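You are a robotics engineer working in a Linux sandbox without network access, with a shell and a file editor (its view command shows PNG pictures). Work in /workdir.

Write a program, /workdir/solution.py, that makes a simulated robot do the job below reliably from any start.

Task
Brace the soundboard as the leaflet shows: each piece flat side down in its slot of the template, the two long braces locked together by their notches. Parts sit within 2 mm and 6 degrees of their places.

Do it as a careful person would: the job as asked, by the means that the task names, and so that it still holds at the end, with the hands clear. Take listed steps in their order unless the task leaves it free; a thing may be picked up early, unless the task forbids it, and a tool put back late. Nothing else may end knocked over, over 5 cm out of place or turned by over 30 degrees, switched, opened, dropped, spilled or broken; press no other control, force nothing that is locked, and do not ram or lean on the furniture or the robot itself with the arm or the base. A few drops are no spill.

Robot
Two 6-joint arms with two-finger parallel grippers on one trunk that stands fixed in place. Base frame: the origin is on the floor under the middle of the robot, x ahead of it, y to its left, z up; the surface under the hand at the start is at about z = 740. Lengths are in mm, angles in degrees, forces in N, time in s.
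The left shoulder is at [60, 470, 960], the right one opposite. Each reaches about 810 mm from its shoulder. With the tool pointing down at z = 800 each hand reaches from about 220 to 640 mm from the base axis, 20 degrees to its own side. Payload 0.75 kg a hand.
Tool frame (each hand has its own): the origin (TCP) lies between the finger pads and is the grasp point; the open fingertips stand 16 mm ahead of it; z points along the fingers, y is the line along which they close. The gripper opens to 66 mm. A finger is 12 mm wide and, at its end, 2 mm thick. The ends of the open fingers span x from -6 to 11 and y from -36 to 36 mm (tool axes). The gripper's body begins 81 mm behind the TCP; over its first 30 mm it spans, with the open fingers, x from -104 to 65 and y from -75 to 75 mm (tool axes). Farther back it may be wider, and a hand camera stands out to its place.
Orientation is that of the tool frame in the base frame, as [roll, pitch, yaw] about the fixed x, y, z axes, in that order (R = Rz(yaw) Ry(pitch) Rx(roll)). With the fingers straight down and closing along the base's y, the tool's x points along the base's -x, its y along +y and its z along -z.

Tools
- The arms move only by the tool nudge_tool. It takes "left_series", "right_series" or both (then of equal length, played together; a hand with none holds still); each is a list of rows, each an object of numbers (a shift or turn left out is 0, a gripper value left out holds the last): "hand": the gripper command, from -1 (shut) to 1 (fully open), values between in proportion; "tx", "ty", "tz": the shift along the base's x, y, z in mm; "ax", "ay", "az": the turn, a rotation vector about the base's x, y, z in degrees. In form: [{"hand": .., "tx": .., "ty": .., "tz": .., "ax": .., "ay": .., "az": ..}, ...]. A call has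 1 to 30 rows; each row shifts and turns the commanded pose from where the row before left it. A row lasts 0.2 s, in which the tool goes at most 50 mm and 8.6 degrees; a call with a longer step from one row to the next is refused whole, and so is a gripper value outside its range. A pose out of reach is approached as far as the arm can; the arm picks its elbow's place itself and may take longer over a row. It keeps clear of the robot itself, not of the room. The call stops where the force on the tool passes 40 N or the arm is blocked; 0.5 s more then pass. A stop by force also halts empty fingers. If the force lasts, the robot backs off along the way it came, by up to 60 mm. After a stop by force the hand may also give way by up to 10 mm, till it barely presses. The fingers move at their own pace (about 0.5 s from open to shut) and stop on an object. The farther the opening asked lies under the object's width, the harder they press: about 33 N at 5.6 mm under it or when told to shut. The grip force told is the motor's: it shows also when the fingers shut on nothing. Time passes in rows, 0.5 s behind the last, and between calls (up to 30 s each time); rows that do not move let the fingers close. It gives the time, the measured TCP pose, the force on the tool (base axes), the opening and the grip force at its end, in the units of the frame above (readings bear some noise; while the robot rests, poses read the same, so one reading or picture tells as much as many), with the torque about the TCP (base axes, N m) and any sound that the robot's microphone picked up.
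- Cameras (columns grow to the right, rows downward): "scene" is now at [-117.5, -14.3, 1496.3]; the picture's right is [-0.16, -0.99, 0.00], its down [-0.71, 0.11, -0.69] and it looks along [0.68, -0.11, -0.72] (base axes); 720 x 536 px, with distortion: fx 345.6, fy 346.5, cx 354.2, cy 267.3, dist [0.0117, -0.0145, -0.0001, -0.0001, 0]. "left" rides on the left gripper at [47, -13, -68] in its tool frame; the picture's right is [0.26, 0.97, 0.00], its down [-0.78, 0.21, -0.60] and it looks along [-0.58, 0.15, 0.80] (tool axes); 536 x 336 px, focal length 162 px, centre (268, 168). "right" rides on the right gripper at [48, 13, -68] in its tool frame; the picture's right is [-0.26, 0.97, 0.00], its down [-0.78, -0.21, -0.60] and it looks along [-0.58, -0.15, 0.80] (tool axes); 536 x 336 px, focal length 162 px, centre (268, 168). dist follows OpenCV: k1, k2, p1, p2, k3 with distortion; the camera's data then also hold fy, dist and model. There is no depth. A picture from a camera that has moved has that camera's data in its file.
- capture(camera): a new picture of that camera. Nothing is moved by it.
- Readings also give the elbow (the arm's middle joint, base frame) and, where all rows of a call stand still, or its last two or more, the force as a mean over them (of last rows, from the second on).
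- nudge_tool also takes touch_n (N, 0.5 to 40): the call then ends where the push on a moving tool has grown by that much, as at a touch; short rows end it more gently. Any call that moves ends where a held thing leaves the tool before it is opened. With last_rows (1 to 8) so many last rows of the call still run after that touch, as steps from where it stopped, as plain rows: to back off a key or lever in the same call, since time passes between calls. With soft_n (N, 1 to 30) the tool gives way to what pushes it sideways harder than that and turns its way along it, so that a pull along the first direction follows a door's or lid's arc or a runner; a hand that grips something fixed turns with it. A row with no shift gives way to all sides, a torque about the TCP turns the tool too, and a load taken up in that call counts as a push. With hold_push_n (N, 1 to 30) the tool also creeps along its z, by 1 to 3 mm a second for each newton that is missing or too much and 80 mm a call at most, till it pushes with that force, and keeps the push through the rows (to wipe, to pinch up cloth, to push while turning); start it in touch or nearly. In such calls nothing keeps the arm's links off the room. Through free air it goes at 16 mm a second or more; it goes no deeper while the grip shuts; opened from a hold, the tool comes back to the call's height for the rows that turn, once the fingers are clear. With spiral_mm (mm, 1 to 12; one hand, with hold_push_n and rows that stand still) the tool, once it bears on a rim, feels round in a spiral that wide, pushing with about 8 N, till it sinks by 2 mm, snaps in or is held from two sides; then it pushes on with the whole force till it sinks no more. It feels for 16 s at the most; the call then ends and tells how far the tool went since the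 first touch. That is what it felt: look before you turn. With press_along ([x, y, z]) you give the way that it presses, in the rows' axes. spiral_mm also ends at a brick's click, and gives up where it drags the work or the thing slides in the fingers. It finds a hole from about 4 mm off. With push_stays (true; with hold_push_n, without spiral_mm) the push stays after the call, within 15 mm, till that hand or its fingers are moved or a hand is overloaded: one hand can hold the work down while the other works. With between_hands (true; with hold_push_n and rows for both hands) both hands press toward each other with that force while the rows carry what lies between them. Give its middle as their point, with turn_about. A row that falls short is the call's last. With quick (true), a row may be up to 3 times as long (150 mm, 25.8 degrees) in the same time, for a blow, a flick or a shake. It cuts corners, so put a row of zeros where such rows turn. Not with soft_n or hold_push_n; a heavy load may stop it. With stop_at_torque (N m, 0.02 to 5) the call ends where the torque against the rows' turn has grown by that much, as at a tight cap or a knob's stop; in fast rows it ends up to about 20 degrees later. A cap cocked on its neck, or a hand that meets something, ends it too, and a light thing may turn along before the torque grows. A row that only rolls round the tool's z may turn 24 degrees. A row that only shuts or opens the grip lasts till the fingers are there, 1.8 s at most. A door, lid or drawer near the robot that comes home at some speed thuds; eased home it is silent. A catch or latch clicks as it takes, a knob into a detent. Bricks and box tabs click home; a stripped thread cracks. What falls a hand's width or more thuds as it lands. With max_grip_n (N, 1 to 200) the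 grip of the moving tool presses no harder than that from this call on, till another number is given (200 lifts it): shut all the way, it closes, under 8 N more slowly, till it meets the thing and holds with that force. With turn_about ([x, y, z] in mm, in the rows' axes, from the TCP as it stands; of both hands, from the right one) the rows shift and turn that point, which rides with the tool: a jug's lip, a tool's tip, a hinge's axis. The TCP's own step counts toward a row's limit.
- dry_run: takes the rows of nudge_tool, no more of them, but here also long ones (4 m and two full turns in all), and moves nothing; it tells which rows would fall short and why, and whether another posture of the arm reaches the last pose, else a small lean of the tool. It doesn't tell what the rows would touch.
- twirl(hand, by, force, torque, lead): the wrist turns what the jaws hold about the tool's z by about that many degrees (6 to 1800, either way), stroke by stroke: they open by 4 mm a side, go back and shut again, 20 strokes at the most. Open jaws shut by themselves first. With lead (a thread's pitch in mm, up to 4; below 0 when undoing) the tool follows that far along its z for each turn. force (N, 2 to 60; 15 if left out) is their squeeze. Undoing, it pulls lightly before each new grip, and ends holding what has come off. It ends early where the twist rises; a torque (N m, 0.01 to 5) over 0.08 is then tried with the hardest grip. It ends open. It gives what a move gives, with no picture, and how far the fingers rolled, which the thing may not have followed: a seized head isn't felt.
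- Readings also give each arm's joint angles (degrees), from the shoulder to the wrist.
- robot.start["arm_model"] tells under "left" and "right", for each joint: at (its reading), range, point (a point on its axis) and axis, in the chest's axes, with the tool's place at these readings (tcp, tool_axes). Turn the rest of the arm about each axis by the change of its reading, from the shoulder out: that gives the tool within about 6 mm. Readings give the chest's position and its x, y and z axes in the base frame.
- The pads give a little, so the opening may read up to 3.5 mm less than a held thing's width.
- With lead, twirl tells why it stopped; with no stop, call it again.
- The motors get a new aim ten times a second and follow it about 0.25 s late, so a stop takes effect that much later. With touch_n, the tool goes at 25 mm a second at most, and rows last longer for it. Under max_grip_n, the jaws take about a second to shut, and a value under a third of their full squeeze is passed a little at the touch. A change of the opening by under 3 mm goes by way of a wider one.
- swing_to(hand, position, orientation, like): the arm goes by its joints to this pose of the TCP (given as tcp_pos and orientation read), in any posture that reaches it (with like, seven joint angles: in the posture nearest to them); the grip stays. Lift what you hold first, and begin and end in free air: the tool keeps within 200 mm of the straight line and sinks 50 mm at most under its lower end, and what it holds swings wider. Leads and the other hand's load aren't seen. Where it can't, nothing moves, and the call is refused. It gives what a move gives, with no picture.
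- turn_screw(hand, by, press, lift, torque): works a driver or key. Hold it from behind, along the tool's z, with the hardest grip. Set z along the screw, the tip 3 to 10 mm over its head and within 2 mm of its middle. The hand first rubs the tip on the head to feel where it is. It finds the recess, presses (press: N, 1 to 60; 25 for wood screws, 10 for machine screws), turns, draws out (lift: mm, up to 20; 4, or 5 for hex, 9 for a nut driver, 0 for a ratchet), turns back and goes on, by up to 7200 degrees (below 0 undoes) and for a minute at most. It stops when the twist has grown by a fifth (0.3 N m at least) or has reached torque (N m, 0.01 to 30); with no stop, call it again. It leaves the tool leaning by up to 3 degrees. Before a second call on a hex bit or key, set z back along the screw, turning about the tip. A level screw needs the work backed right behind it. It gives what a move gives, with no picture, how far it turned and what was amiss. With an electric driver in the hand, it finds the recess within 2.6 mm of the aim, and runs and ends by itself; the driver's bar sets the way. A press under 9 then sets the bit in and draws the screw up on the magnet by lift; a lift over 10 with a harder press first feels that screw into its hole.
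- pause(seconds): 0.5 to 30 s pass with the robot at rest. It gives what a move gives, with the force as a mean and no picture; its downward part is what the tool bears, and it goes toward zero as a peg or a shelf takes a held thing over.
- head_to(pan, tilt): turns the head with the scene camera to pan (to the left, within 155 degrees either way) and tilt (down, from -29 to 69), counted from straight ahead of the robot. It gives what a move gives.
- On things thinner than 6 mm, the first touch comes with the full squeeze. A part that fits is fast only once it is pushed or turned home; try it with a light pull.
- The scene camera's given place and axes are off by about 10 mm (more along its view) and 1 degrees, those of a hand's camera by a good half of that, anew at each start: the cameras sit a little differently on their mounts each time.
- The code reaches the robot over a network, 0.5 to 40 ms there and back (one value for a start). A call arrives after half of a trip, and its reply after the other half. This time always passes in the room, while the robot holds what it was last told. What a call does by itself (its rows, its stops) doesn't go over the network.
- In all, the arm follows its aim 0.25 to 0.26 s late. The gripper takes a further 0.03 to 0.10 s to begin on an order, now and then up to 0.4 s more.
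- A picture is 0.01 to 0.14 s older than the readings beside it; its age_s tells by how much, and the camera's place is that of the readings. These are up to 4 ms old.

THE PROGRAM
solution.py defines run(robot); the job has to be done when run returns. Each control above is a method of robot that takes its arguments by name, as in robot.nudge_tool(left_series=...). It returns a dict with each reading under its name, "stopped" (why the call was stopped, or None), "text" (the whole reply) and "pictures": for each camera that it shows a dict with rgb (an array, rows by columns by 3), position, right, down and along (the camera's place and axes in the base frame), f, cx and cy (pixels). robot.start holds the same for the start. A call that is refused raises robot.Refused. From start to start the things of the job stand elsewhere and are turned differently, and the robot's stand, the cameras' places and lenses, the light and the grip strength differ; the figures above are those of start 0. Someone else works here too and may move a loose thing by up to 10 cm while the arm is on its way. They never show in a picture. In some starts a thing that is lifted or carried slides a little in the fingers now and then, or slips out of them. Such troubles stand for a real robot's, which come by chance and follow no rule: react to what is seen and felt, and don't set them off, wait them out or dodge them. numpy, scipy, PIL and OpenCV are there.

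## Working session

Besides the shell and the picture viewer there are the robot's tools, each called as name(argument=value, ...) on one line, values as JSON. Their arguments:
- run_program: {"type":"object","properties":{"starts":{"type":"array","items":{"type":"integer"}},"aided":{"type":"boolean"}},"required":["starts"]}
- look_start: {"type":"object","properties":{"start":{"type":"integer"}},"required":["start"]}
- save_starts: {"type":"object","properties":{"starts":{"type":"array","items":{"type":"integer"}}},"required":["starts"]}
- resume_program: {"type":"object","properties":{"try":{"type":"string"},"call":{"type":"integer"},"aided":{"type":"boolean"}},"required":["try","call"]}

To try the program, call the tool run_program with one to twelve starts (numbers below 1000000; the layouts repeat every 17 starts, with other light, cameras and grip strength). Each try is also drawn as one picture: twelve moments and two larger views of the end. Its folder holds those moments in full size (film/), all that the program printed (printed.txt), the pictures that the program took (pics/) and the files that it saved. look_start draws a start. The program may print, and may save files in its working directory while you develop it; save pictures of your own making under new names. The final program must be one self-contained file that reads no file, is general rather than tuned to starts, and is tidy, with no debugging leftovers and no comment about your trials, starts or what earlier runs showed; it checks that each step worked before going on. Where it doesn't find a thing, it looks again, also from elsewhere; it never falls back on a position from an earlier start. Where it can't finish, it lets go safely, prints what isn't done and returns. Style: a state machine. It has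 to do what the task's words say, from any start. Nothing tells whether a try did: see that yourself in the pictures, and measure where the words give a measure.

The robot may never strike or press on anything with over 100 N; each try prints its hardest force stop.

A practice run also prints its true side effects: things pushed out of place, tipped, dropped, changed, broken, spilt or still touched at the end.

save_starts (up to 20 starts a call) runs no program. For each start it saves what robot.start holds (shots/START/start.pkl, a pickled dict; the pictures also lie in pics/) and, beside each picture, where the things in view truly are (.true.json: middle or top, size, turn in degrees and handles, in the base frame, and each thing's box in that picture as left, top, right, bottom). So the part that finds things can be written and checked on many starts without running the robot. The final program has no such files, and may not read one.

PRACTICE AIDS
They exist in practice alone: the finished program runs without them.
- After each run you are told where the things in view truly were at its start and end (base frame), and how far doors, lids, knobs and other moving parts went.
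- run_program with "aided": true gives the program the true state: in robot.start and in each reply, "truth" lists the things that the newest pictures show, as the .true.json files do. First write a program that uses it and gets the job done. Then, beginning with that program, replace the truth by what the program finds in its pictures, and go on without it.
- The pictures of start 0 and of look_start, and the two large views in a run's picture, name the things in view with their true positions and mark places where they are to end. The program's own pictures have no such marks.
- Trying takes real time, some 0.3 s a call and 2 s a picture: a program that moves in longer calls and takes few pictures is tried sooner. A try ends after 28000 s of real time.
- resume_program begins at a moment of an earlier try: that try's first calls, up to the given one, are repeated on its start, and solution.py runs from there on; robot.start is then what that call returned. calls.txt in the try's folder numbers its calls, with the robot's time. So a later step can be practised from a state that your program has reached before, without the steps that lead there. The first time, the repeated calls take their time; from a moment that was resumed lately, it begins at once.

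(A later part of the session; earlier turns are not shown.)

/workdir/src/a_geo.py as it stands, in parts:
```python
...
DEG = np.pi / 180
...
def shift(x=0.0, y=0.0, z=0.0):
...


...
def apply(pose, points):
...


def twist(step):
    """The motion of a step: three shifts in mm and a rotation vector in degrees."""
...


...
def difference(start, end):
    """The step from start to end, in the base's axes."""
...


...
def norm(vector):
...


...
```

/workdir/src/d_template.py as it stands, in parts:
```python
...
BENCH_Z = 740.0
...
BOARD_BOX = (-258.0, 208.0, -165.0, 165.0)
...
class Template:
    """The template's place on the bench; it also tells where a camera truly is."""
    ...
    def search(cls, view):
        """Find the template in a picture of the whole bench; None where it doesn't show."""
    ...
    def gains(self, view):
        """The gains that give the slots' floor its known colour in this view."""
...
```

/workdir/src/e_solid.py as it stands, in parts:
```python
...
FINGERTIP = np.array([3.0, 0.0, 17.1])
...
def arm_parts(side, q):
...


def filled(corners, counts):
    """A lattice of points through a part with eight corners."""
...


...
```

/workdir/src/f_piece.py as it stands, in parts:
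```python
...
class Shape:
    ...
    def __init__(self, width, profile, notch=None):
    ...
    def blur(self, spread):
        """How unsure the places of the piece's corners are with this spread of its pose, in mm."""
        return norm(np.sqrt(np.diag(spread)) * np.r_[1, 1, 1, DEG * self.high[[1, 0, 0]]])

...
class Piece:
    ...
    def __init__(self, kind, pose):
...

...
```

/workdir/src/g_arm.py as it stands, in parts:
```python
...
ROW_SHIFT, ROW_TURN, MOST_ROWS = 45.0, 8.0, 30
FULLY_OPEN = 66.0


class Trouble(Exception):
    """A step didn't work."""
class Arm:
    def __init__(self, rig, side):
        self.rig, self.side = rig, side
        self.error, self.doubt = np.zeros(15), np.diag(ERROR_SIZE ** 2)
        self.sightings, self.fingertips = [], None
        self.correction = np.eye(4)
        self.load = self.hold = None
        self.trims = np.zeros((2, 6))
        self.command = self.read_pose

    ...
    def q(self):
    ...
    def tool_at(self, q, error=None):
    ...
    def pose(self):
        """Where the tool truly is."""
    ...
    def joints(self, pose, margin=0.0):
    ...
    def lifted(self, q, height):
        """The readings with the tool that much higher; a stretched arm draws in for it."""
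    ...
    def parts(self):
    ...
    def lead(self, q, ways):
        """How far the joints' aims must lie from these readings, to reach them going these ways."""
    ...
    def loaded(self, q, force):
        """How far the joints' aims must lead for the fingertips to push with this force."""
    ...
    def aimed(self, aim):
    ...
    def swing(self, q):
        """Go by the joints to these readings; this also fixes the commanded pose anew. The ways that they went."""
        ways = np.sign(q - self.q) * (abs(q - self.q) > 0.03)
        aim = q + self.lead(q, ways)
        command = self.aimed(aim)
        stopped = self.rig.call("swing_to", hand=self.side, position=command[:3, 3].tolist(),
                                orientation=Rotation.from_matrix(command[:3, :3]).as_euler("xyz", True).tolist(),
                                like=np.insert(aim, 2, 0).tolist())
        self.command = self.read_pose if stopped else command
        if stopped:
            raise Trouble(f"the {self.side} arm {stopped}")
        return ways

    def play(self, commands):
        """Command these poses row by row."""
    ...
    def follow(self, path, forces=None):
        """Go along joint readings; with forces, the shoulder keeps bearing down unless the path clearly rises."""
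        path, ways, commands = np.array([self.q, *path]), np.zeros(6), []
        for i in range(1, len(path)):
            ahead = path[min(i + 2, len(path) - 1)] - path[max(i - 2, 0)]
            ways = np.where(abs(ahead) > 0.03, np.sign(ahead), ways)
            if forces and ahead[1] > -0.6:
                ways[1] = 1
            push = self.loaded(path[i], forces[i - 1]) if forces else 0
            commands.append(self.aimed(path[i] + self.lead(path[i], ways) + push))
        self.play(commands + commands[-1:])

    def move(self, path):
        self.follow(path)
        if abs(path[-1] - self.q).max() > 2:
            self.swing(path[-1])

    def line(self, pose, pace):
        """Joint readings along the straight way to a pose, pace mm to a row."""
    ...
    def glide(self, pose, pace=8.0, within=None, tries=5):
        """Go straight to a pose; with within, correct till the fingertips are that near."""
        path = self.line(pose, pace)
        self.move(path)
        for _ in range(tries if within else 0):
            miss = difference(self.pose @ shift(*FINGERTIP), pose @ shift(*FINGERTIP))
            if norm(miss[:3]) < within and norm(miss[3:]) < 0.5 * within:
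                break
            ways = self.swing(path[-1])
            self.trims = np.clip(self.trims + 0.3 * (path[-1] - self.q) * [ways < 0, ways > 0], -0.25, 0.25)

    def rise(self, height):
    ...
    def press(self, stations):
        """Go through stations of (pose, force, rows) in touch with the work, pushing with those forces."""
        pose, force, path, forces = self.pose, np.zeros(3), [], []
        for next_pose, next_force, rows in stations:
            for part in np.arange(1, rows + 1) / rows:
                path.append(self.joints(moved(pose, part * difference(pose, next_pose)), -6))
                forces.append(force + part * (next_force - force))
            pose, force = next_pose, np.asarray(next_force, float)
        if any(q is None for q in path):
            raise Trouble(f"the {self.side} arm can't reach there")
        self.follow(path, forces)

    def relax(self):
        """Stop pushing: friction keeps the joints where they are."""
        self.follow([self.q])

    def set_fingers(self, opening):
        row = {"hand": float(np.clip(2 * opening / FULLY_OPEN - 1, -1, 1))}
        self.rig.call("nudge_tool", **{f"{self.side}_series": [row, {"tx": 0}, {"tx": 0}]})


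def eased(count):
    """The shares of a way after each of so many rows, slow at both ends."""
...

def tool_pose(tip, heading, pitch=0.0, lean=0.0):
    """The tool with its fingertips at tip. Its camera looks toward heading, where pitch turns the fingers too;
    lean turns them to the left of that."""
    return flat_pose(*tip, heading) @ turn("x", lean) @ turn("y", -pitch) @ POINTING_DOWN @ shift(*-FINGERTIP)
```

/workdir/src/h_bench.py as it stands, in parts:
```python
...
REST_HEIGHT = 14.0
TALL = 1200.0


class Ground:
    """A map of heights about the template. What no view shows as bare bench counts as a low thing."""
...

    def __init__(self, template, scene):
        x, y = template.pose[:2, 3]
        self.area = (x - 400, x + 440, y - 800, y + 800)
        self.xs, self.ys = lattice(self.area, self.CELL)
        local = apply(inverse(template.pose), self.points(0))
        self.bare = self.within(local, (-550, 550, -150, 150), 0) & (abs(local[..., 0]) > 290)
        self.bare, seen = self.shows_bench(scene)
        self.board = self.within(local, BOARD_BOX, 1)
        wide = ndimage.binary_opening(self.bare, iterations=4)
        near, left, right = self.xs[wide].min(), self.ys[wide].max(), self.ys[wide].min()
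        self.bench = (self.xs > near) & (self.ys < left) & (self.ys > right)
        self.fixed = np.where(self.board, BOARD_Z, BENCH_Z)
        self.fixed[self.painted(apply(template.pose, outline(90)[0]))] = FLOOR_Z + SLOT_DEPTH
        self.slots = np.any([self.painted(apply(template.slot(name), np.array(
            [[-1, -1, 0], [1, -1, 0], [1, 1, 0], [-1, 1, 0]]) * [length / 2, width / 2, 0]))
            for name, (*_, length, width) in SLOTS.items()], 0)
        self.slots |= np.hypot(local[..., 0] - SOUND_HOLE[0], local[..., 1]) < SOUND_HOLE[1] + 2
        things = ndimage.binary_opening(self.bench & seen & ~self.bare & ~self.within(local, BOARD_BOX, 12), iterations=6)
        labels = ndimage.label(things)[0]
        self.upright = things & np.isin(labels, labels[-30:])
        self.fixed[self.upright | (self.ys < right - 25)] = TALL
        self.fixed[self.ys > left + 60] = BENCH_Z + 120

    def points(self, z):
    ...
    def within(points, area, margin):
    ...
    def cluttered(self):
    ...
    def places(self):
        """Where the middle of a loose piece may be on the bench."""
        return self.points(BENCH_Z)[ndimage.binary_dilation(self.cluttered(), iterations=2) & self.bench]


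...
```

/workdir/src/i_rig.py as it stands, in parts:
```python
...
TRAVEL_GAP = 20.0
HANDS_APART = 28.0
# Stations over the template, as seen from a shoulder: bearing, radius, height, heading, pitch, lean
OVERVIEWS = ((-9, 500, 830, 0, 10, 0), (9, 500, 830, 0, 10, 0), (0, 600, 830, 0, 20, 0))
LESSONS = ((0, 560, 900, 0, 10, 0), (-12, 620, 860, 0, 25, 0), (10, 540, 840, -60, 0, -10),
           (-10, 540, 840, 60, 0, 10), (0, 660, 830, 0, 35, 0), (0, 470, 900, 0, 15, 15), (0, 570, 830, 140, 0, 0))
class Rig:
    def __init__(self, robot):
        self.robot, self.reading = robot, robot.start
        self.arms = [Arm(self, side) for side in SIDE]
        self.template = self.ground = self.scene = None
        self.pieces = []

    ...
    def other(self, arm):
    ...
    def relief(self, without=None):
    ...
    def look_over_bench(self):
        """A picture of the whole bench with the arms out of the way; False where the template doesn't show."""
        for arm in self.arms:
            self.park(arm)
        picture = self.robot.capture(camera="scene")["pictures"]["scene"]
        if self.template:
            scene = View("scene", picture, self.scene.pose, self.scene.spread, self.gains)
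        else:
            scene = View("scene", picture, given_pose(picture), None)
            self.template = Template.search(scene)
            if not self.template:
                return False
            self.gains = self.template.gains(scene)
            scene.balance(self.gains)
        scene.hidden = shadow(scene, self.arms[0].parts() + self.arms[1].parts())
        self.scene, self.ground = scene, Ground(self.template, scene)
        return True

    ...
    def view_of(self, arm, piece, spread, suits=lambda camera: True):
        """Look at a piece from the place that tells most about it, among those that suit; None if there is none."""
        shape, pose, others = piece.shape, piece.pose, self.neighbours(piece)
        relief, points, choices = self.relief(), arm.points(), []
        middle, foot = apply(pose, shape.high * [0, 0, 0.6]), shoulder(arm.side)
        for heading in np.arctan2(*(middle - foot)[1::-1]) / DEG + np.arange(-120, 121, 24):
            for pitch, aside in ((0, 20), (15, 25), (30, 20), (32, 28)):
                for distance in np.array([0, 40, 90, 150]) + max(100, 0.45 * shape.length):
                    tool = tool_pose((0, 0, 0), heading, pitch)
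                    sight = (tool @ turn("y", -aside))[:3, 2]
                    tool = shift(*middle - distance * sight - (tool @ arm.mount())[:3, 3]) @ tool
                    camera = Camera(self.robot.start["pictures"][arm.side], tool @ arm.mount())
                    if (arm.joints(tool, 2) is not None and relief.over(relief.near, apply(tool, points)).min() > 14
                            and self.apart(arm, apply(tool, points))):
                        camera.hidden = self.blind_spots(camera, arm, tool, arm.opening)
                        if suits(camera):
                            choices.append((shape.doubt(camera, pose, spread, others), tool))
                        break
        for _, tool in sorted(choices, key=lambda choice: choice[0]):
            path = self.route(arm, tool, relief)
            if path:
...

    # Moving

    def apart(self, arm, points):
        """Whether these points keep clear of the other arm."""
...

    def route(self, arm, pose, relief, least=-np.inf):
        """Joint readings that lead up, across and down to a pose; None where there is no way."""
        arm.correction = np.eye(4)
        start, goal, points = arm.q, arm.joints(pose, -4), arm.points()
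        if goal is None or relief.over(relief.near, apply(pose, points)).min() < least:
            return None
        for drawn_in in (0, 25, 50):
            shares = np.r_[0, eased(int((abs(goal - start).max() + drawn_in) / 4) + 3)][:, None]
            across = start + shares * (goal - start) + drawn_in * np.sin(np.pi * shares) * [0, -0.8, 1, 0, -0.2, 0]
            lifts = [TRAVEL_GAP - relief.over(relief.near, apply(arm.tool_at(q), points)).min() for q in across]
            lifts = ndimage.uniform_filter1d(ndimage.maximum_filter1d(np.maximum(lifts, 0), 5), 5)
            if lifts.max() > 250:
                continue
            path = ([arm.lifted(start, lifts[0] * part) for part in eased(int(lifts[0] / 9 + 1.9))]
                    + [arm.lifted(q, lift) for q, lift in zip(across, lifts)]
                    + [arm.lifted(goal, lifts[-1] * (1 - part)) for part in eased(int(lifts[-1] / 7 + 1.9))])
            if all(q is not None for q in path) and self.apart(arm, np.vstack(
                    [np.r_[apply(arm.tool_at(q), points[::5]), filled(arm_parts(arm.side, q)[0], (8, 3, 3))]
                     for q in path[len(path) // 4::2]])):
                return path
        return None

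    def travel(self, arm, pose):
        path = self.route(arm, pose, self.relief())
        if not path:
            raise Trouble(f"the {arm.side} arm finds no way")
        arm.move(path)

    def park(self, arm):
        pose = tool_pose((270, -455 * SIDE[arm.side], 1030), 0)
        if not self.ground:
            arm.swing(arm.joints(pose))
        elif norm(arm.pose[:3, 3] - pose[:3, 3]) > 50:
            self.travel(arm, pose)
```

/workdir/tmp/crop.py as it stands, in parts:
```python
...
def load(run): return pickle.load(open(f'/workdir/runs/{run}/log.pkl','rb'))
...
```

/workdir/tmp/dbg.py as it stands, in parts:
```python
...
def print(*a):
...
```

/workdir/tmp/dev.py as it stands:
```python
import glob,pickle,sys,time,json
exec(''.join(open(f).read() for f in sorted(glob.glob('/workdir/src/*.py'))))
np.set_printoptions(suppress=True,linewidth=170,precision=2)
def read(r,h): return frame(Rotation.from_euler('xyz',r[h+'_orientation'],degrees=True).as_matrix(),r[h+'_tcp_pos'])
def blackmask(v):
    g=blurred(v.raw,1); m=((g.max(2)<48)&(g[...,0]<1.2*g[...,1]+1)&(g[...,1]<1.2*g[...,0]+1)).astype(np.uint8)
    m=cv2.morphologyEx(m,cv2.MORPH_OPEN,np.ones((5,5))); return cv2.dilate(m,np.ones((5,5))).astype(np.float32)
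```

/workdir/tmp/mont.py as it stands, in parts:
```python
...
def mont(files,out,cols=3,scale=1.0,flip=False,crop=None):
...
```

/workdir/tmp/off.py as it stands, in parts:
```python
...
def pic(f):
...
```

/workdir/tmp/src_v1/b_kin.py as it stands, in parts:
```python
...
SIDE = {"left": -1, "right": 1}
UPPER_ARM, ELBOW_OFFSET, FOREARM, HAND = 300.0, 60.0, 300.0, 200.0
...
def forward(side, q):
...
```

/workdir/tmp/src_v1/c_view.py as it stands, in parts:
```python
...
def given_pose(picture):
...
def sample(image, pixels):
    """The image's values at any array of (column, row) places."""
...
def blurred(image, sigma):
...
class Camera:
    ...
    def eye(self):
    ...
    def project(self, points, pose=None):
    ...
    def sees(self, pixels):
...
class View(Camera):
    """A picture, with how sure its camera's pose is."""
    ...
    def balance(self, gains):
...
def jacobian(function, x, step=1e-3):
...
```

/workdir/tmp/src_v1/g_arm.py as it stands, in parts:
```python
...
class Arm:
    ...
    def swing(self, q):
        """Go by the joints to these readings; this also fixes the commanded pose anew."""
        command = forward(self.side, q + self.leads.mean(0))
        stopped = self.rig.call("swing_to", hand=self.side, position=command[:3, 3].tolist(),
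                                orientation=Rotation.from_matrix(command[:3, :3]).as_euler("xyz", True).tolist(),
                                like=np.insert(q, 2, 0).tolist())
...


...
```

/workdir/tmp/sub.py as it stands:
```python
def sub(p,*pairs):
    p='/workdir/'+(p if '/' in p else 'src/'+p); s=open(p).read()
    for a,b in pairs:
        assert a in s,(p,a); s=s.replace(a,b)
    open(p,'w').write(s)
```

run_program(starts=[2])

```text
start 2: the program ran to its end; ended at 270 s after 212 calls; force stops 0; side effects: none; picture: runs/016_start2/film.png
truly, at the start (base frame, mm): notched long brace middle [490.0, 172.0, 748.0], turned 2.0 degrees; lapped long brace middle [486.0, 221.0, 748.0], turned 5.0 degrees; thick cross bar middle [420.0, -615.0, 748.0], turned 164.0 degrees; long tone bar middle [495.0, 273.0, 746.0], turned 2.0 degrees; short tone bar middle [419.0, 396.0, 746.0], turned 91.0 degrees; finger brace middle [509.0, -369.0, 745.0], turned -10.0 degrees; finger brace middle [519.0, -423.0, 745.0], turned -106.0 degrees; finger brace middle [771.0, -408.0, 745.0], turned -67.0 degrees; finger brace middle [629.0, -470.0, 745.0], turned 146.0 degrees; bridge plate middle [438.0, -409.0, 748.0], turned -81.0 degrees; flat neck brace middle [412.0, -504.0, 757.0], turned 24.0 degrees; ribbed rest middle [399.0, -476.0, 747.0], turned -66.0 degrees
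truly, at the end (base frame, mm): notched long brace middle [490.0, 172.0, 748.0], turned 2.0 degrees; lapped long brace middle [486.0, 221.0, 748.0], turned 5.0 degrees; thick cross bar middle [420.0, -615.0, 748.0], turned 164.0 degrees; long tone bar middle [495.0, 273.0, 746.0], turned 2.0 degrees; short tone bar middle [419.0, 396.0, 746.0], turned 91.0 degrees; finger brace middle [509.0, -369.0, 745.0], turned -10.0 degrees; finger brace middle [519.0, -423.0, 745.0], turned -106.0 degrees; finger brace middle [771.0, -408.0, 745.0], turned -67.0 degrees; finger brace middle [629.0, -470.0, 745.0], turned 146.0 degrees; bridge plate middle [438.0, -409.0, 748.0], turned -81.0 degrees; flat neck brace middle [412.0, -504.0, 757.0], turned 24.0 degrees; ribbed rest middle [399.0, -476.0, 747.0], turned -66.0 degrees; leaflet middle [795.0, -146.0, 873.0], turned -87.0 degrees; silver pickup middle [378.0, 718.0, 751.0], turned -90.0 degrees
[42.74206152 44.1423641  63.14997062  0.44105936 62.7159645  -2.42585564]
[50.08840835 56.29635319 46.61637    -1.42499147 47.11259563  2.77871419]
[31.96187255 53.56388764 50.41931187 -0.90791747 54.03188621  2.35239718]
[ 2.53130013e+01  1.96857750e+01  1.06035914e+02  3.53108920e-16
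  5.42783114e+01 -4.68699870e+00]
```

```bash
cd /workdir/tmp && cat > t26.py <<'E'
from dev import *
L=pickle.load(open('../runs/016_start2/log.pkl','rb'))
def tau(side,q,W):
    p=forward(side,q); J=jacobian(lambda a:difference(p,forward(side,a)),q)[1]
    return J[:3].T@W[:3]/1000/DEG+J[3:].T@W[3:]
n=len(L)//4
for b in range(4):
    B=L[b*n:(b+1)*n]; S=[e for e in B if e[1]=='swing']
    T=np.array([tau(e[0],e[4],e[5]) for e in S]); D=np.array([e[4]-e[3] for e in S])
    K=[np.polyfit(D[:,j],T[:,j],1) for j in range(6)]; K=np.array(K); res=T-D*K[:,0]-K[:,1]
    print('block',b,S[0][4].round(),'\n K',K[:,0],'sag',-K[:,1]/K[:,0],'res',res.std(0),'\n band',np.percentile(abs(T),75,axis=0)/K[:,0])
    a=Rig.__new__(Rig); arm=Arm.__new__(Arm); arm.side=S[0][0]; arm.trims=np.zeros((2,6)); q=S[0][4]
    print(' model sag',-arm.lead(q,np.zeros(6)),'band',arm.lead(q,np.ones(6))-arm.lead(q,np.zeros(6)))
    for kind in ('nudge','relax'):
        N=[e for e in B if e[1]==kind]; E=np.array([e[4]-(tau(e[0],e[4],e[5])-K[:,1])/K[:,0]-e[3] for e in N])
        print(' ',kind,'aim err mean',E.mean(0),'sd',E.std(0),'max',abs(E).max(0))
    N=[e for e in B if e[1]=='relax']; print('  relax moved',np.array([(forward(e[0],e[4])-forward(e[0],e[2]))[2,3] for e in N]))
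E
python t26.py
```

```text
block 0 [43. 44. 63.  0. 63. -2.] 
 K [-0.1  -0.34  3.3   0.17 -1.05  0.16] sag [ 0.78  2.12  0.64 -0.15 -0.17 -0.04] res [0.34 0.48 1.23 0.1  1.7  0.04] 
 band [-4.95 -2.01  0.76  0.7  -1.83  0.45]
 model sag [-0.    1.39  0.57 -0.    0.05 -0.  ] band [0.28 0.92 0.59 0.12 0.16 0.3 ]
  nudge aim err mean [-1.14 -0.11 -0.03  0.27 -0.15  0.2 ] sd [4.62 1.34 0.33 0.99 1.46 0.25] max [10.66  3.17  0.72  2.15  2.08  0.62]
  relax aim err mean [-2.56  2.01 -0.42  0.33  1.05  0.08] sd [2.27 1.09 0.27 0.37 0.58 0.18] max [5.65 4.04 0.89 0.87 1.7  0.28]
  relax moved [-0.2 -0.8 -0.6 -0.7 -1.4 -0.2  0.6 -0.   0.4  0.3]
block 1 [50. 56. 48. -1. 46.  2.] 
 K [ 0.37 -0.41  3.47 -0.06 -3.84  0.09] sag [ 0.1   2.8   0.66 -0.06  0.17 -0.06] res [0.24 0.75 0.95 0.09 1.38 0.05] 
 band [ 0.82 -2.76  0.79 -1.93 -0.56  0.77]
 model sag [-0.    1.51  0.6  -0.    0.14 -0.  ] band [0.28 0.98 0.61 0.12 0.21 0.3 ]
  nudge aim err mean [ 0.01 -0.27 -0.27 -0.21  0.13  0.01] sd [1.02 0.94 0.51 2.24 0.57 0.56] max [2.11 1.7  1.99 4.25 1.58 1.04]
  relax aim err mean [-0.31  1.66 -0.72  0.52  0.57 -0.07] sd [0.99 1.39 0.59 1.66 0.51 0.4 ] max [1.97 3.13 1.5  3.31 1.07 0.74]
  relax moved [ 3.   1.2  1.7 -0.4 -1.   1.4  3.4 -1.2 -0.3  3.1]
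block 2 [32. 54. 50. -1. 54.  2.] 
 K [ 0.5  -0.03  2.86 -0.09 -2.36  0.17] sag [-0.16  8.73  0.52  0.38  0.14 -0.2 ] res [0.32 1.01 1.1  0.11 1.44 0.04] 
 band [  0.92 -42.93   0.92  -1.39  -0.91   0.54]
 model sag [-0.    1.49  0.59 -0.    0.11 -0.  ] band [0.28 0.97 0.6  0.12 0.19 0.3 ]
  nudge aim err mean [ 0.05  3.89  0.08 -0.44 -0.07  0.11] sd [ 0.67 18.12  0.44  1.3   0.67  0.25] max [ 1.28 44.7   1.38  3.02  1.42  0.65]
  relax aim err mean [ 0.21 -1.27  0.41 -0.44 -0.4   0.18] sd [ 0.63 25.17  0.66  0.92  0.6   0.25] max [ 0.95 41.74  1.47  2.    1.43  0.62]
  relax moved [ 0.5  0.1  0.  -1.2 -1.4 -2.8  0.1 -1.5 -0.1 -1.2]
block 3 [ 26.  19. 107.  -0.  54.  -4.] 
 K [ 0.4   0.26  3.2  -0.37 -1.19  0.1 ] sag [-0.4   1.11  0.45  0.11 -0.08  0.12] res [0.24 0.55 0.67 0.12 0.84 0.04] 
 band [ 1.03  2.67  0.6  -0.5  -0.94  0.66]
 model sag [-0.    1.02  0.47 -0.    0.   -0.  ] band [0.28 0.71 0.54 0.12 0.13 0.3 ]
  nudge aim err mean [ 0.48 -1.29  0.08 -0.19 -0.04  0.05] sd [0.47 2.31 0.24 0.3  0.6  0.38] max [1.14 5.11 0.42 0.88 1.19 0.73]
  relax aim err mean [ 0.13 -1.04  0.1  -0.01 -0.24 -0.18] sd [0.44 0.82 0.15 0.22 0.3  0.38] max [0.88 2.6  0.33 0.45 0.72 0.91]
  relax moved [ 0.4  0.1 -0.   0.1 -0.1 -0.2  0.1 -0.3  0.  -0.3]
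```

```bash
cd /workdir/tmp && cat > t26.py <<'E'
from dev import *
L=pickle.load(open('../runs/016_start2/log.pkl','rb'))
n=len(L)//4
def Jp(side,q):
    p=forward(side,q); return jacobian(lambda a:difference(p,forward(side,a)),q)[1]
for b in range(4):
    B=L[b*n:(b+1)*n]; S=[e for e in B if e[1]=='swing']
    # regress wrench on (q-aim)
    D=np.array([e[4]-e[3] for e in S]); W=np.array([e[5] for e in S])
    A=np.c_[D,np.ones(len(D))]; c=np.linalg.lstsq(A,W,rcond=None)[0]; print('block',b,'res',(W-A@c).std(0)*np.sqrt(2))
    J=Jp(S[0][0],S[0][4]); T=W[:,:3]@J[:3]/1000/DEG
    for j in (0,1,2):
        k=np.polyfit(D[:,j],T[:,j],1); print('  j',j,'K %.2f sag %.2f res %.2f'%(k[0],-k[1]/k[0],(T[:,j]-np.polyval(k,D[:,j])).std()),' q-aim',np.sort(D[:,j])[[0,2,4,6,7,9,11,13]])
    if b==1:
        for e in B[14:]:
            if e[1]!='pause': print(e[1],'dq',e[4]-e[2],'q-aim',e[4]-e[3],'F',e[5][:3], 'tau',(e[5][:3]@J[:3]/1000/DEG)[:3])
E
python t26.py
```

```text
block 0 res [0.77 0.76 0.36 0.04 0.05 0.02]
  j 0 K 0.03 sag -2.09 res 0.35  q-aim [-0.35 -0.25 -0.16  0.2   0.25  0.3   0.33  0.35]
  j 1 K -0.32 sag 2.14 res 0.48  q-aim [0.31 0.52 0.59 1.34 1.92 2.11 2.3  2.38]
  j 2 K 3.31 sag 0.64 res 1.22  q-aim [-0.25 -0.08  0.15  0.33  0.84  1.03  1.12  1.58]
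block 1 res [1.61 1.93 0.67 0.05 0.04 0.04]
  j 0 K 0.48 sag 0.08 res 0.25  q-aim [-0.46 -0.36 -0.29  0.04  0.2   0.33  0.34  0.4 ]
  j 1 K -0.47 sag 2.64 res 0.79  q-aim [0.33 0.49 0.55 0.59 0.78 2.47 2.49 2.61]
  j 2 K 3.61 sag 0.66 res 0.99  q-aim [-0.12 -0.09  0.5   0.93  1.14  1.33  1.45  1.72]
swing dq [ 0.04 -0.95  1.85 -0.1  -1.6   0.12] q-aim [-0.29  2.32  0.5   0.1  -0.07 -0.49] F [  9.3 -10.6  -1.6] tau [-0.15 -0.69 -2.82]
swing dq [-0.34  0.64 -0.71  0.47  0.56 -0.53] q-aim [ 0.33  0.78  0.93 -0.17  0.13  0.26] F [-7.9  9.9  0.9] tau [-0.26  0.98  2.74]
nudge dq [-0.03  0.49 -0.78 -0.5   0.6  -0.03] q-aim [-0.35  0.53  1.37  0.28 -0.49 -0.03] F [-7.6 10.2  0.4] tau [-0.55  1.32  2.94]
relax dq [ 0.01  0.05 -0.68  0.01  0.63 -0.  ] q-aim [ 0.01  1.57 -0.08  0.01  0.77 -0.  ] F [-6.7  7.6 -0.9] tau [0.12 1.87 2.83]
nudge dq [ 0.23 -2.92  5.47  0.1  -2.85  0.44] q-aim [-0.25  2.37  0.24 -0.14  0.27 -0.04] F [  9.2 -11.1  -2.3] tau [ 0.12 -0.25 -2.62]
nudge dq [ 0.04  2.55 -4.39 -0.11  2.04  0.08] q-aim [-0.34  0.47  1.48  0.09 -0.52 -0.27] F [-7.9 11.   2. ] tau [-0.74  0.34  2.51]
relax dq [-0.03  0.03 -0.39  0.12  0.66 -0.03] q-aim [-0.03  1.55  0.21  0.12  0.8  -0.03] F [-5.7  7.1 -0.9] tau [-0.17  1.74  2.57]
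nudge dq [-0.19 -1.12  2.71  0.34 -2.2  -0.37] q-aim [ 0.27  2.73 -0.56  0.09  0.87  0.06] F [  9.7 -12.   -2.8] tau [ 0.25 -0.04 -2.67]
nudge dq [ 0.44  0.34 -0.69 -0.84  0.57  0.78] q-aim [-0.3   0.62  1.04  0.07  0.26 -0.5 ] F [-7.3  9.6  1.1] tau [-0.44  0.77  2.51]
relax dq [-0.    0.04 -0.48  0.03  0.64 -0.03] q-aim [-0.    1.55  0.12  0.03  0.78 -0.03] F [-2.2  2.6 -0.5] tau [-0.    0.76  1.03]
nudge dq [-0.22  2.14 -4.49  0.36  2.64 -0.48] q-aim [ 0.31  1.4  -0.55  0.08  1.2  -0.07] F [-8.7  9.   0.3] tau [0.54 1.36 2.93]
nudge dq [ 0.13 -3.2   7.26 -1.06 -4.42  1.28] q-aim [-0.29  2.69 -0.19 -0.09  0.36 -0.07] F [  9.7 -10.5  -2.7] tau [-0.4   0.03 -2.43]
relax dq [ 0.02 -0.07  0.18  0.2  -0.02 -0.04] q-aim [ 0.02  1.44  0.78  0.2   0.12 -0.04] F [-3.   1.9 -0.6] tau [0.71 0.83 1.06]
nudge dq [-0.13  1.39 -3.54  1.02  2.7  -1.21] q-aim [ 0.24  0.75  0.74 -0.12  0.51  0.17] F [-7.6  8.4  1.2] tau [0.24 0.61 2.29]
nudge dq [-0.05 -1.08  1.61  0.55 -0.74 -0.23] q-aim [ 0.38  2.73 -0.46 -0.26  0.7   0.4 ] F [  8.1 -11.6  -1.5] tau [ 0.9  -0.75 -2.85]
relax dq [-0.03 -0.19  0.46  0.17  0.02 -0.14] q-aim [-0.03  1.33  1.06  0.17  0.16 -0.14] F [-4.   5.4 -1.4] tau [-0.3   1.78  2.19]
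nudge dq [ 0.05  1.17 -1.74 -1.52 -0.48  0.98] q-aim [-0.31  0.5   1.33  0.37  0.01 -0.57] F [-7.6 11.1  0.4] tau [-0.94  1.41  3.11]
nudge dq [ 0.17  0.62 -1.73  0.4   1.9   0.71] q-aim [-0.3   0.81  0.71  0.1   0.26 -0.1 ] F [-7.8 10.2  1. ] tau [-0.44  0.93  2.74]
relax dq [ 0.   -0.08 -0.18  0.09  0.46  0.03] q-aim [0.   1.45 0.42 0.09 0.6  0.03] F [-6.   7.7 -0.9] tau [-0.28  1.83  2.73]
nudge dq [-0.36 -1.05  2.44  0.68 -2.21 -1.79] q-aim [0.22 2.41 0.11 0.16 0.31 0.22] F [  8.4 -10.4  -1.9] tau [ 0.22 -0.39 -2.52]
nudge dq [ 0.18 -0.65  1.76 -0.71 -1.2  -0.03] q-aim [-0.3   2.43  0.18  0.05  0.11 -0.02] F [  9.9 -11.1  -2.5] tau [-0.24 -0.18 -2.65]
relax dq [ 0.02 -0.01 -0.62 -0.07  0.53  0.14] q-aim [ 0.02  1.5  -0.02 -0.07  0.68  0.14] F [-6.4  6.4 -0.1] tau [0.49 1.2  2.24]
nudge dq [ 0.21  1.21 -1.05 -0.24 -0.24  1.65] q-aim [-0.19  0.48  1.08 -0.26  0.38  0.1 ] F [-6.1  8.4  1.2] tau [-0.53  0.49  2.06]
nudge dq [-0.25 -1.46  2.6  -0.51 -1.42 -0.95] q-aim [ 0.18  2.37  0.32  0.31  0.27 -0.14] F [ 5.3 -7.  -2.7] tau [ 0.33  0.72 -1.08]
relax dq [ 0.01  0.02  0.23 -0.03 -0.35  0.04] q-aim [ 0.01  1.53  0.83 -0.03 -0.2   0.04] F [ 3.8 -3.7 -1. ] tau [-0.34  0.01 -0.9 ]
nudge dq [ 0.15  0.69 -2.5   0.83  2.29  0.01] q-aim [-0.37  0.38  1.61  0.03 -0.46 -0.42] F [-8.3 10.6  0.7] tau [-0.36  1.21  3.01]
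nudge dq [-0.2   0.78 -1.51  0.63  0.71 -0.53] q-aim [ 0.21  0.86  0.5   0.03  0.48 -0.12] F [-8.1  9.   0.6] tau [0.23 1.11 2.72]
relax dq [-0.05 -0.07  0.12  0.25  0.14 -0.13] q-aim [-0.05  1.45  0.72  0.25  0.28 -0.13] F [-3.2  3.6 -1.1] tau [0.07 1.34 1.61]
nudge dq [-0.12  0.51 -0.74 -0.44  0.45 -0.16] q-aim [ 0.31  0.6   1.06 -0.14 -0.11  0.47] F [-7.2  6.5  1.4] tau [0.86 0.26 1.8 ]
nudge dq [ 0.21 -0.21  0.69  0.19 -0.39 -0.02] q-aim [-0.2   2.85 -0.67 -0.4   0.63  0.39] F [  9.3 -11.2  -2.3] tau [ 0.11 -0.27 -2.65]
relax dq [ 0.04 -0.12 -0.38  0.05  0.49  0.08] q-aim [0.04 1.41 0.22 0.05 0.63 0.08] F [-7.   7.  -0.7] tau [0.54 1.71 2.68]
nudge dq [-0.03 -0.52  1.08  0.14 -0.77  0.23] q-aim [-0.04  2.41  0.12 -0.11  0.06 -0.5 ] F [  9.2 -10.1  -1.8] tau [-0.32 -0.5  -2.63]
block 2 res [2.67 1.93 0.78 0.05 0.07 0.03]
  j 0 K 0.53 sag -0.18 res 0.33  q-aim [-0.39 -0.34 -0.28 -0.19 -0.07  0.01  0.35  0.43]
  j 1 K -0.01 sag 23.41 res 1.05  q-aim [0.28 0.54 0.62 0.76 2.29 2.53 2.57 2.59]
  j 2 K 2.87 sag 0.51 res 1.10  q-aim [-0.34 -0.09  0.04  0.19  0.29  0.7   1.09  1.66]
block 3 res [0.92 1.16 0.77 0.03 0.05 0.04]
  j 0 K 0.48 sag -0.30 res 0.27  q-aim [-0.43 -0.38 -0.32 -0.25  0.28  0.33  0.38  0.48]
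  j 1 K 0.26 sag 1.13 res 0.61  q-aim [0.11 0.26 0.33 0.43 0.44 1.54 1.64 1.74]
  j 2 K 3.33 sag 0.45 res 0.66  q-aim [-0.2  -0.01  0.14  0.22  0.24  0.74  0.8   1.22]
```

```bash
cd /workdir && cp -r src tmp/src_v2
cd tmp && python - <<'E'
from sub import sub
sub('g_arm.py',
('''FULLY_OPEN = 66.0
''','''FULLY_OPEN = 66.0
DOWN, NO_FORCE = np.array([0, 0, -1.0]), np.zeros(3)
'''),
('''        self.trims = np.zeros((2, 6))
''','''        self.trims, self.ways, self.pushing = np.zeros((2, 6)), np.zeros(6), None
'''),
('''        """Go by the joints to these readings; this also fixes the commanded pose anew. The ways that they went."""
        ways = np.sign(q - self.q) * (abs(q - self.q) > 0.03)
        aim = q + self.lead(q, ways)
''','''        """Go by the joints to these readings; this also fixes the commanded pose anew."""
        self.ways, self.pushing = np.sign(q - self.q) * (abs(q - self.q) > 0.03), None
        aim = q + self.lead(q, self.ways)
'''),
('''            raise Trouble(f"the {self.side} arm {stopped}")
        return ways
''','''            raise Trouble(f"the {self.side} arm {stopped}")
'''),
('''        """Go along joint readings; with forces, the shoulder keeps bearing down unless the path clearly rises."""
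        path, ways, commands = np.array([self.q, *path]), np.zeros(6), []
        for i in range(1, len(path)):
            ahead = path[min(i + 2, len(path) - 1)] - path[max(i - 2, 0)]
            ways = np.where(abs(ahead) > 0.03, np.sign(ahead), ways)
            if forces and ahead[1] > -0.6:
                ways[1] = 1
            push = self.loaded(path[i], forces[i - 1]) if forces else 0
            commands.append(self.aimed(path[i] + self.lead(path[i], ways) + push))
        self.play(commands + commands[-1:])

    def move(self, path):
        self.follow(path)
''','''        """Go on from the first of these readings; with forces, the shoulder bears down unless the path clearly rises."""
        commands = []
        for i in range(1, len(path)):
            ahead = path[min(i + 2, len(path) - 1)] - path[max(i - 2, 0)]
            self.ways = np.where(abs(ahead) > 0.03, np.sign(ahead), self.ways)
            if forces and ahead[1] > -0.6:
                self.ways[1] = 1
            push = self.loaded(path[i], forces[i]) if forces else 0
            commands.append(self.aimed(path[i] + self.lead(path[i], self.ways) + push))
        self.play(commands + commands[-1:])

    def move(self, path):
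        self.ways, self.pushing = np.zeros(6), None
        self.follow([self.q, *path])
'''),
('''            ways = self.swing(path[-1])
            self.trims = np.clip(self.trims + 0.3 * (path[-1] - self.q) * [ways < 0, ways > 0], -0.25, 0.25)
''','''            self.swing(path[-1])
            self.trims = np.clip(self.trims + 0.3 * (path[-1] - self.q) * [self.ways < 0, self.ways > 0], -0.25, 0.25)
'''),
('''        pose, force, path, forces = self.pose, np.zeros(3), [], []
''','''        pose, force = self.pushing or (self.pose, NO_FORCE)
        path, forces = [self.joints(pose, -20)], [force]
        self.ways = self.ways * bool(self.pushing)
'''),
('''        self.follow(path, forces)

    def relax(self):
        """Stop pushing: friction keeps the joints where they are."""
        self.follow([self.q])
''','''        self.follow(path, forces)
        self.pushing = pose, force

    def ease(self):
        """Stop pushing, but for a light bearing down; friction keeps the joints where they are."""
        self.ways, self.pushing = np.zeros(6), None
        self.follow([self.q] * 2, [DOWN] * 2)

    def hangs(self, pose):
        """How far the fingertips are above their place at this pose."""
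        return (apply(self.pose, FINGERTIP) - apply(pose, FINGERTIP))[2]
'''),
('''def tool_pose(''','''def swivelled(tool, slide):
    """The tool turned about the wrist so that the fingertips go that far sideways; the wrist has the least friction."""
    wrist = apply(tool, (0, 0, -HAND))
    lever = apply(tool, FINGERTIP) - wrist
    slide = np.r_[slide[:2], -(slide[:2] @ lever[:2]) / lever[2]]
    return twist(np.r_[wrist, np.cross(lever, slide) / (lever @ lever) / DEG]) @ shift(*-wrist) @ tool


def tool_pose('''))

sub('f_piece.py',
('''        return norm(np.sqrt(np.diag(spread)) * np.r_[1, 1, 1, DEG * self.high[[1, 0, 0]]])''',
 '''        levers = np.array([self.high[1:].max(), self.high[0], self.high[0]])
        return norm(np.sqrt(np.diag(spread)) * np.r_[1, 1, 1, DEG * levers])'''))

sub('h_bench.py',
('''TALL = 1200.0
''','''TALL = 1200.0
LEAFLET_SLOPE = 2.0
'''),
('''    def __init__(self, template, scene):
''','''    def __init__(self, template, scene, first_scene):
'''),
('''        things = ndimage.binary_opening(self.bench & seen & ~self.bare & ~self.within(local, BOARD_BOX, 12), iterations=6)
        labels = ndimage.label(things)[0]
        self.upright = things & np.isin(labels, labels[-30:])
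        self.fixed[self.upright | (self.ys < right - 25)] = TALL
        self.fixed[self.ys > left + 60] = BENCH_Z + 120
''','''        pixels = scene.project(self.points(self.fixed))
        change = np.log(blurred(scene.raw, 0.8) + 20) - np.log(blurred(first_scene.raw, 0.8) + 20)
        change = abs(sample(change - np.median(change, (0, 1)), pixels)).max(-1)
        self.changed = self.board & (change > 0.1) & scene.sees(pixels)
        things = ndimage.binary_opening(self.bench & seen & ~self.bare & ~self.within(local, BOARD_BOX, 12), iterations=6)
        labels = ndimage.label(things)[0]
        self.upright = things & np.isin(labels, labels[-30:])
        for label in np.unique(labels[self.upright]):
            self.fixed = np.maximum(self.fixed, self.leaning(labels == label))
        self.fixed[self.ys < right - 25] = TALL
        self.fixed[self.ys > left + 60] = BENCH_Z + 120

    def leaning(self, hidden):
        """The heights of a thing that hides these cells and leans back from its foot, as the leaflet does."""
        columns = np.flatnonzero(hidden.any(0))
        middle = columns[len(columns) // 5:len(columns) - len(columns) // 5]
        slant, foot = np.polyfit(self.ys[0, middle], self.xs[hidden.argmax(0)[middle], 0], 1)
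        behind, aside = self.xs - slant * self.ys - foot, self.ys + slant * self.xs
        ends = aside[hidden & (behind < 25)]
        over = (behind > -4) & (aside > ends.min() - 4) & (aside < ends.max() + 4)
        return np.where(over, np.minimum(BENCH_Z + 30 + LEAFLET_SLOPE * behind, TALL), BENCH_Z)
'''),
('''        """Where the middle of a loose piece may be on the bench."""
        return self.points(BENCH_Z)[ndimage.binary_dilation(self.cluttered(), iterations=2) & self.bench]
''','''        """Where the middle of a loose piece may be."""
        cells = ndimage.binary_dilation(self.cluttered() | self.changed, iterations=2)
        return self.points(self.fixed)[cells & self.bench & (self.fixed < BENCH_Z + 20)]
'''))

sub('i_rig.py',
('''        self.template = self.ground = self.scene = None
''','''        self.template = self.ground = self.scene = self.first_scene = None
'''),
('''            scene.balance(self.gains)
''','''            scene.balance(self.gains)
            self.first_scene = scene
'''),
('''Ground(self.template, scene)''','''Ground(self.template, scene, self.first_scene)'''),
('''                            and self.apart(arm, apply(tool, points))):
''','''                            and other_arm.query(apply(tool, points))[0].min() > HANDS_APART):
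'''),
('''        relief, points, choices = self.relief(), arm.points(), []
''','''        relief, points, other_arm, choices = self.relief(), arm.points(), self.other(arm).solid(), []
'''))
s=open('../src/i_rig.py').read()
a=s.index('    def apart(self'); 
s=s[:a]+'''    def route(self, arm, pose, relief, least=-np.inf):
        """Joint readings that lead up, across and down to a pose; None where there is no way."""
        arm.correction = np.eye(4)
        start, goal, points, other_arm = arm.q, arm.joints(pose, -4), arm.points(), self.other(arm).solid()
        if goal is None or relief.over(relief.near, apply(pose, points)).min() < least:
            return None

        def apart(q):
            near = np.r_[apply(arm.tool_at(q), points[::4]), filled(arm_parts(arm.side, q)[0], (8, 3, 3))]
            return min(other_arm.query(near, distance_upper_bound=HANDS_APART)[0].min(), HANDS_APART)

        ways = []
        for drawn_in in (0, 10, 22, 36):
            across = detour(start, goal, drawn_in)
            lifts = [TRAVEL_GAP - relief.over(relief.near, apply(arm.tool_at(q), points)).min() for q in across]
            lifts = ndimage.uniform_filter1d(ndimage.maximum_filter1d(np.maximum(lifts, 0), 5), 5)
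            ways.append((lifts.max() + 2 * drawn_in, across, lifts))
        closest = min(apart(start) - 3, apart(goal) - 3, HANDS_APART - 4)
        for _, across, lifts in sorted(ways, key=first):
            path = ([arm.lifted(start, lifts[0] * part) for part in eased(int(lifts[0] / 9 + 1.9))]
                    + [arm.lifted(q, lift) for q, lift in zip(across, lifts)]
                    + [arm.lifted(goal, lifts[-1] * (1 - part)) for part in eased(int(lifts[-1] / 7 + 1.9))])
            if lifts.max() < 150 and all(q is not None and apart(q) > max(closest, 8) for q in path):
                return path
        return None

    def travel(self, arm, pose):
        path = self.route(arm, pose, self.relief())
        if not path:
            raise Trouble(f"the {arm.side} arm finds no way")
        arm.move(path)

    def park(self, arm):
        """Take an arm out of the way; where it finds no way, the other goes first, or it draws in."""
        if not self.ground:
            arm.swing(arm.joints(PARKED[arm.side]))
            return
        for mover in (arm, self.other(arm), arm):
            if norm((arm.pose - PARKED[arm.side])[:3, 3]) < 50:
                return
            path = None if mover.load and mover is not arm else self.route(mover, PARKED[mover.side], self.relief())
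            if path:
                mover.move(path)
        if not path:
            arm.move([arm.q + part * 15 * DRAWING_IN for part in eased(8)])
            self.travel(arm, PARKED[arm.side])


def detour(start, goal, drawn_in):
    """Joint readings from start to goal; the arm draws in by so many degrees before it goes across."""
    corners = [start, *(q + drawn_in * min(1, max(0, 130 - q[2]) / 50) * DRAWING_IN for q in (start, goal)), goal]
    lengths = np.r_[0, np.cumsum(abs(np.diff(corners, axis=0)).max(1) + 1e-6)]
    along = np.r_[0, eased(int(lengths[-1] / 4) + 3)] * lengths[-1]
    path = np.array([np.interp(along, lengths, joint) for joint in np.transpose(corners)]).T
    return np.vstack([start, ndimage.uniform_filter1d(path, 3, axis=0)[1:-1], goal])


'''
s=s.replace('''HANDS_APART = 28.0
''','''HANDS_APART = 28.0
PARKED = {side: tool_pose((270, -455 * sign, 1030), 0) for side, sign in SIDE.items()}
DRAWING_IN = np.array([0, -0.9, 1, 0, -0.1, 0])
''')
open('../src/i_rig.py','w').write(s)
sub('g_arm.py',('''    # Moving

    def lead(''','''    def solid(self):
        """Points all over the hand and the arm, to keep away from."""
        limbs = [filled(part, (12, 4, 4)) for part in self.parts()[-2:]]
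        return cKDTree(np.vstack([apply(self.pose, self.points()), *limbs]))

    # Moving

    def lead('''))
E
cat > t20.py <<'E'
from off import *
out=[]
for s,k in ((2,-1),(12,3),(11,-3),(5,-1)):
    fs=sorted(glob.glob(f'../runs/015_start{s}/pics/*_scene.png')); p=pic(fs[0]); 
    f=View('scene',p,given_pose(p),None); T=Template.search(f); f.balance(T.gains(f))
    v=View('scene',pic(fs[k]),f.pose,f.spread); G=Ground(T,v,f)
    px=v.project(G.points(755)); im=np.uint8(np.clip(sample(v.raw,px),0,255))[...,::-1].copy()
    m=G.fixed>765; im[m]=im[m]*0.5+[0,0,120]
    im[G.changed]=im[G.changed]*0.5+[120,0,0]
    out.append(im[::-1,::-1][30:370,120:720].copy())
mont(out,'v.png',cols=2)
E
python t20.py
```

```text
(no output)
```

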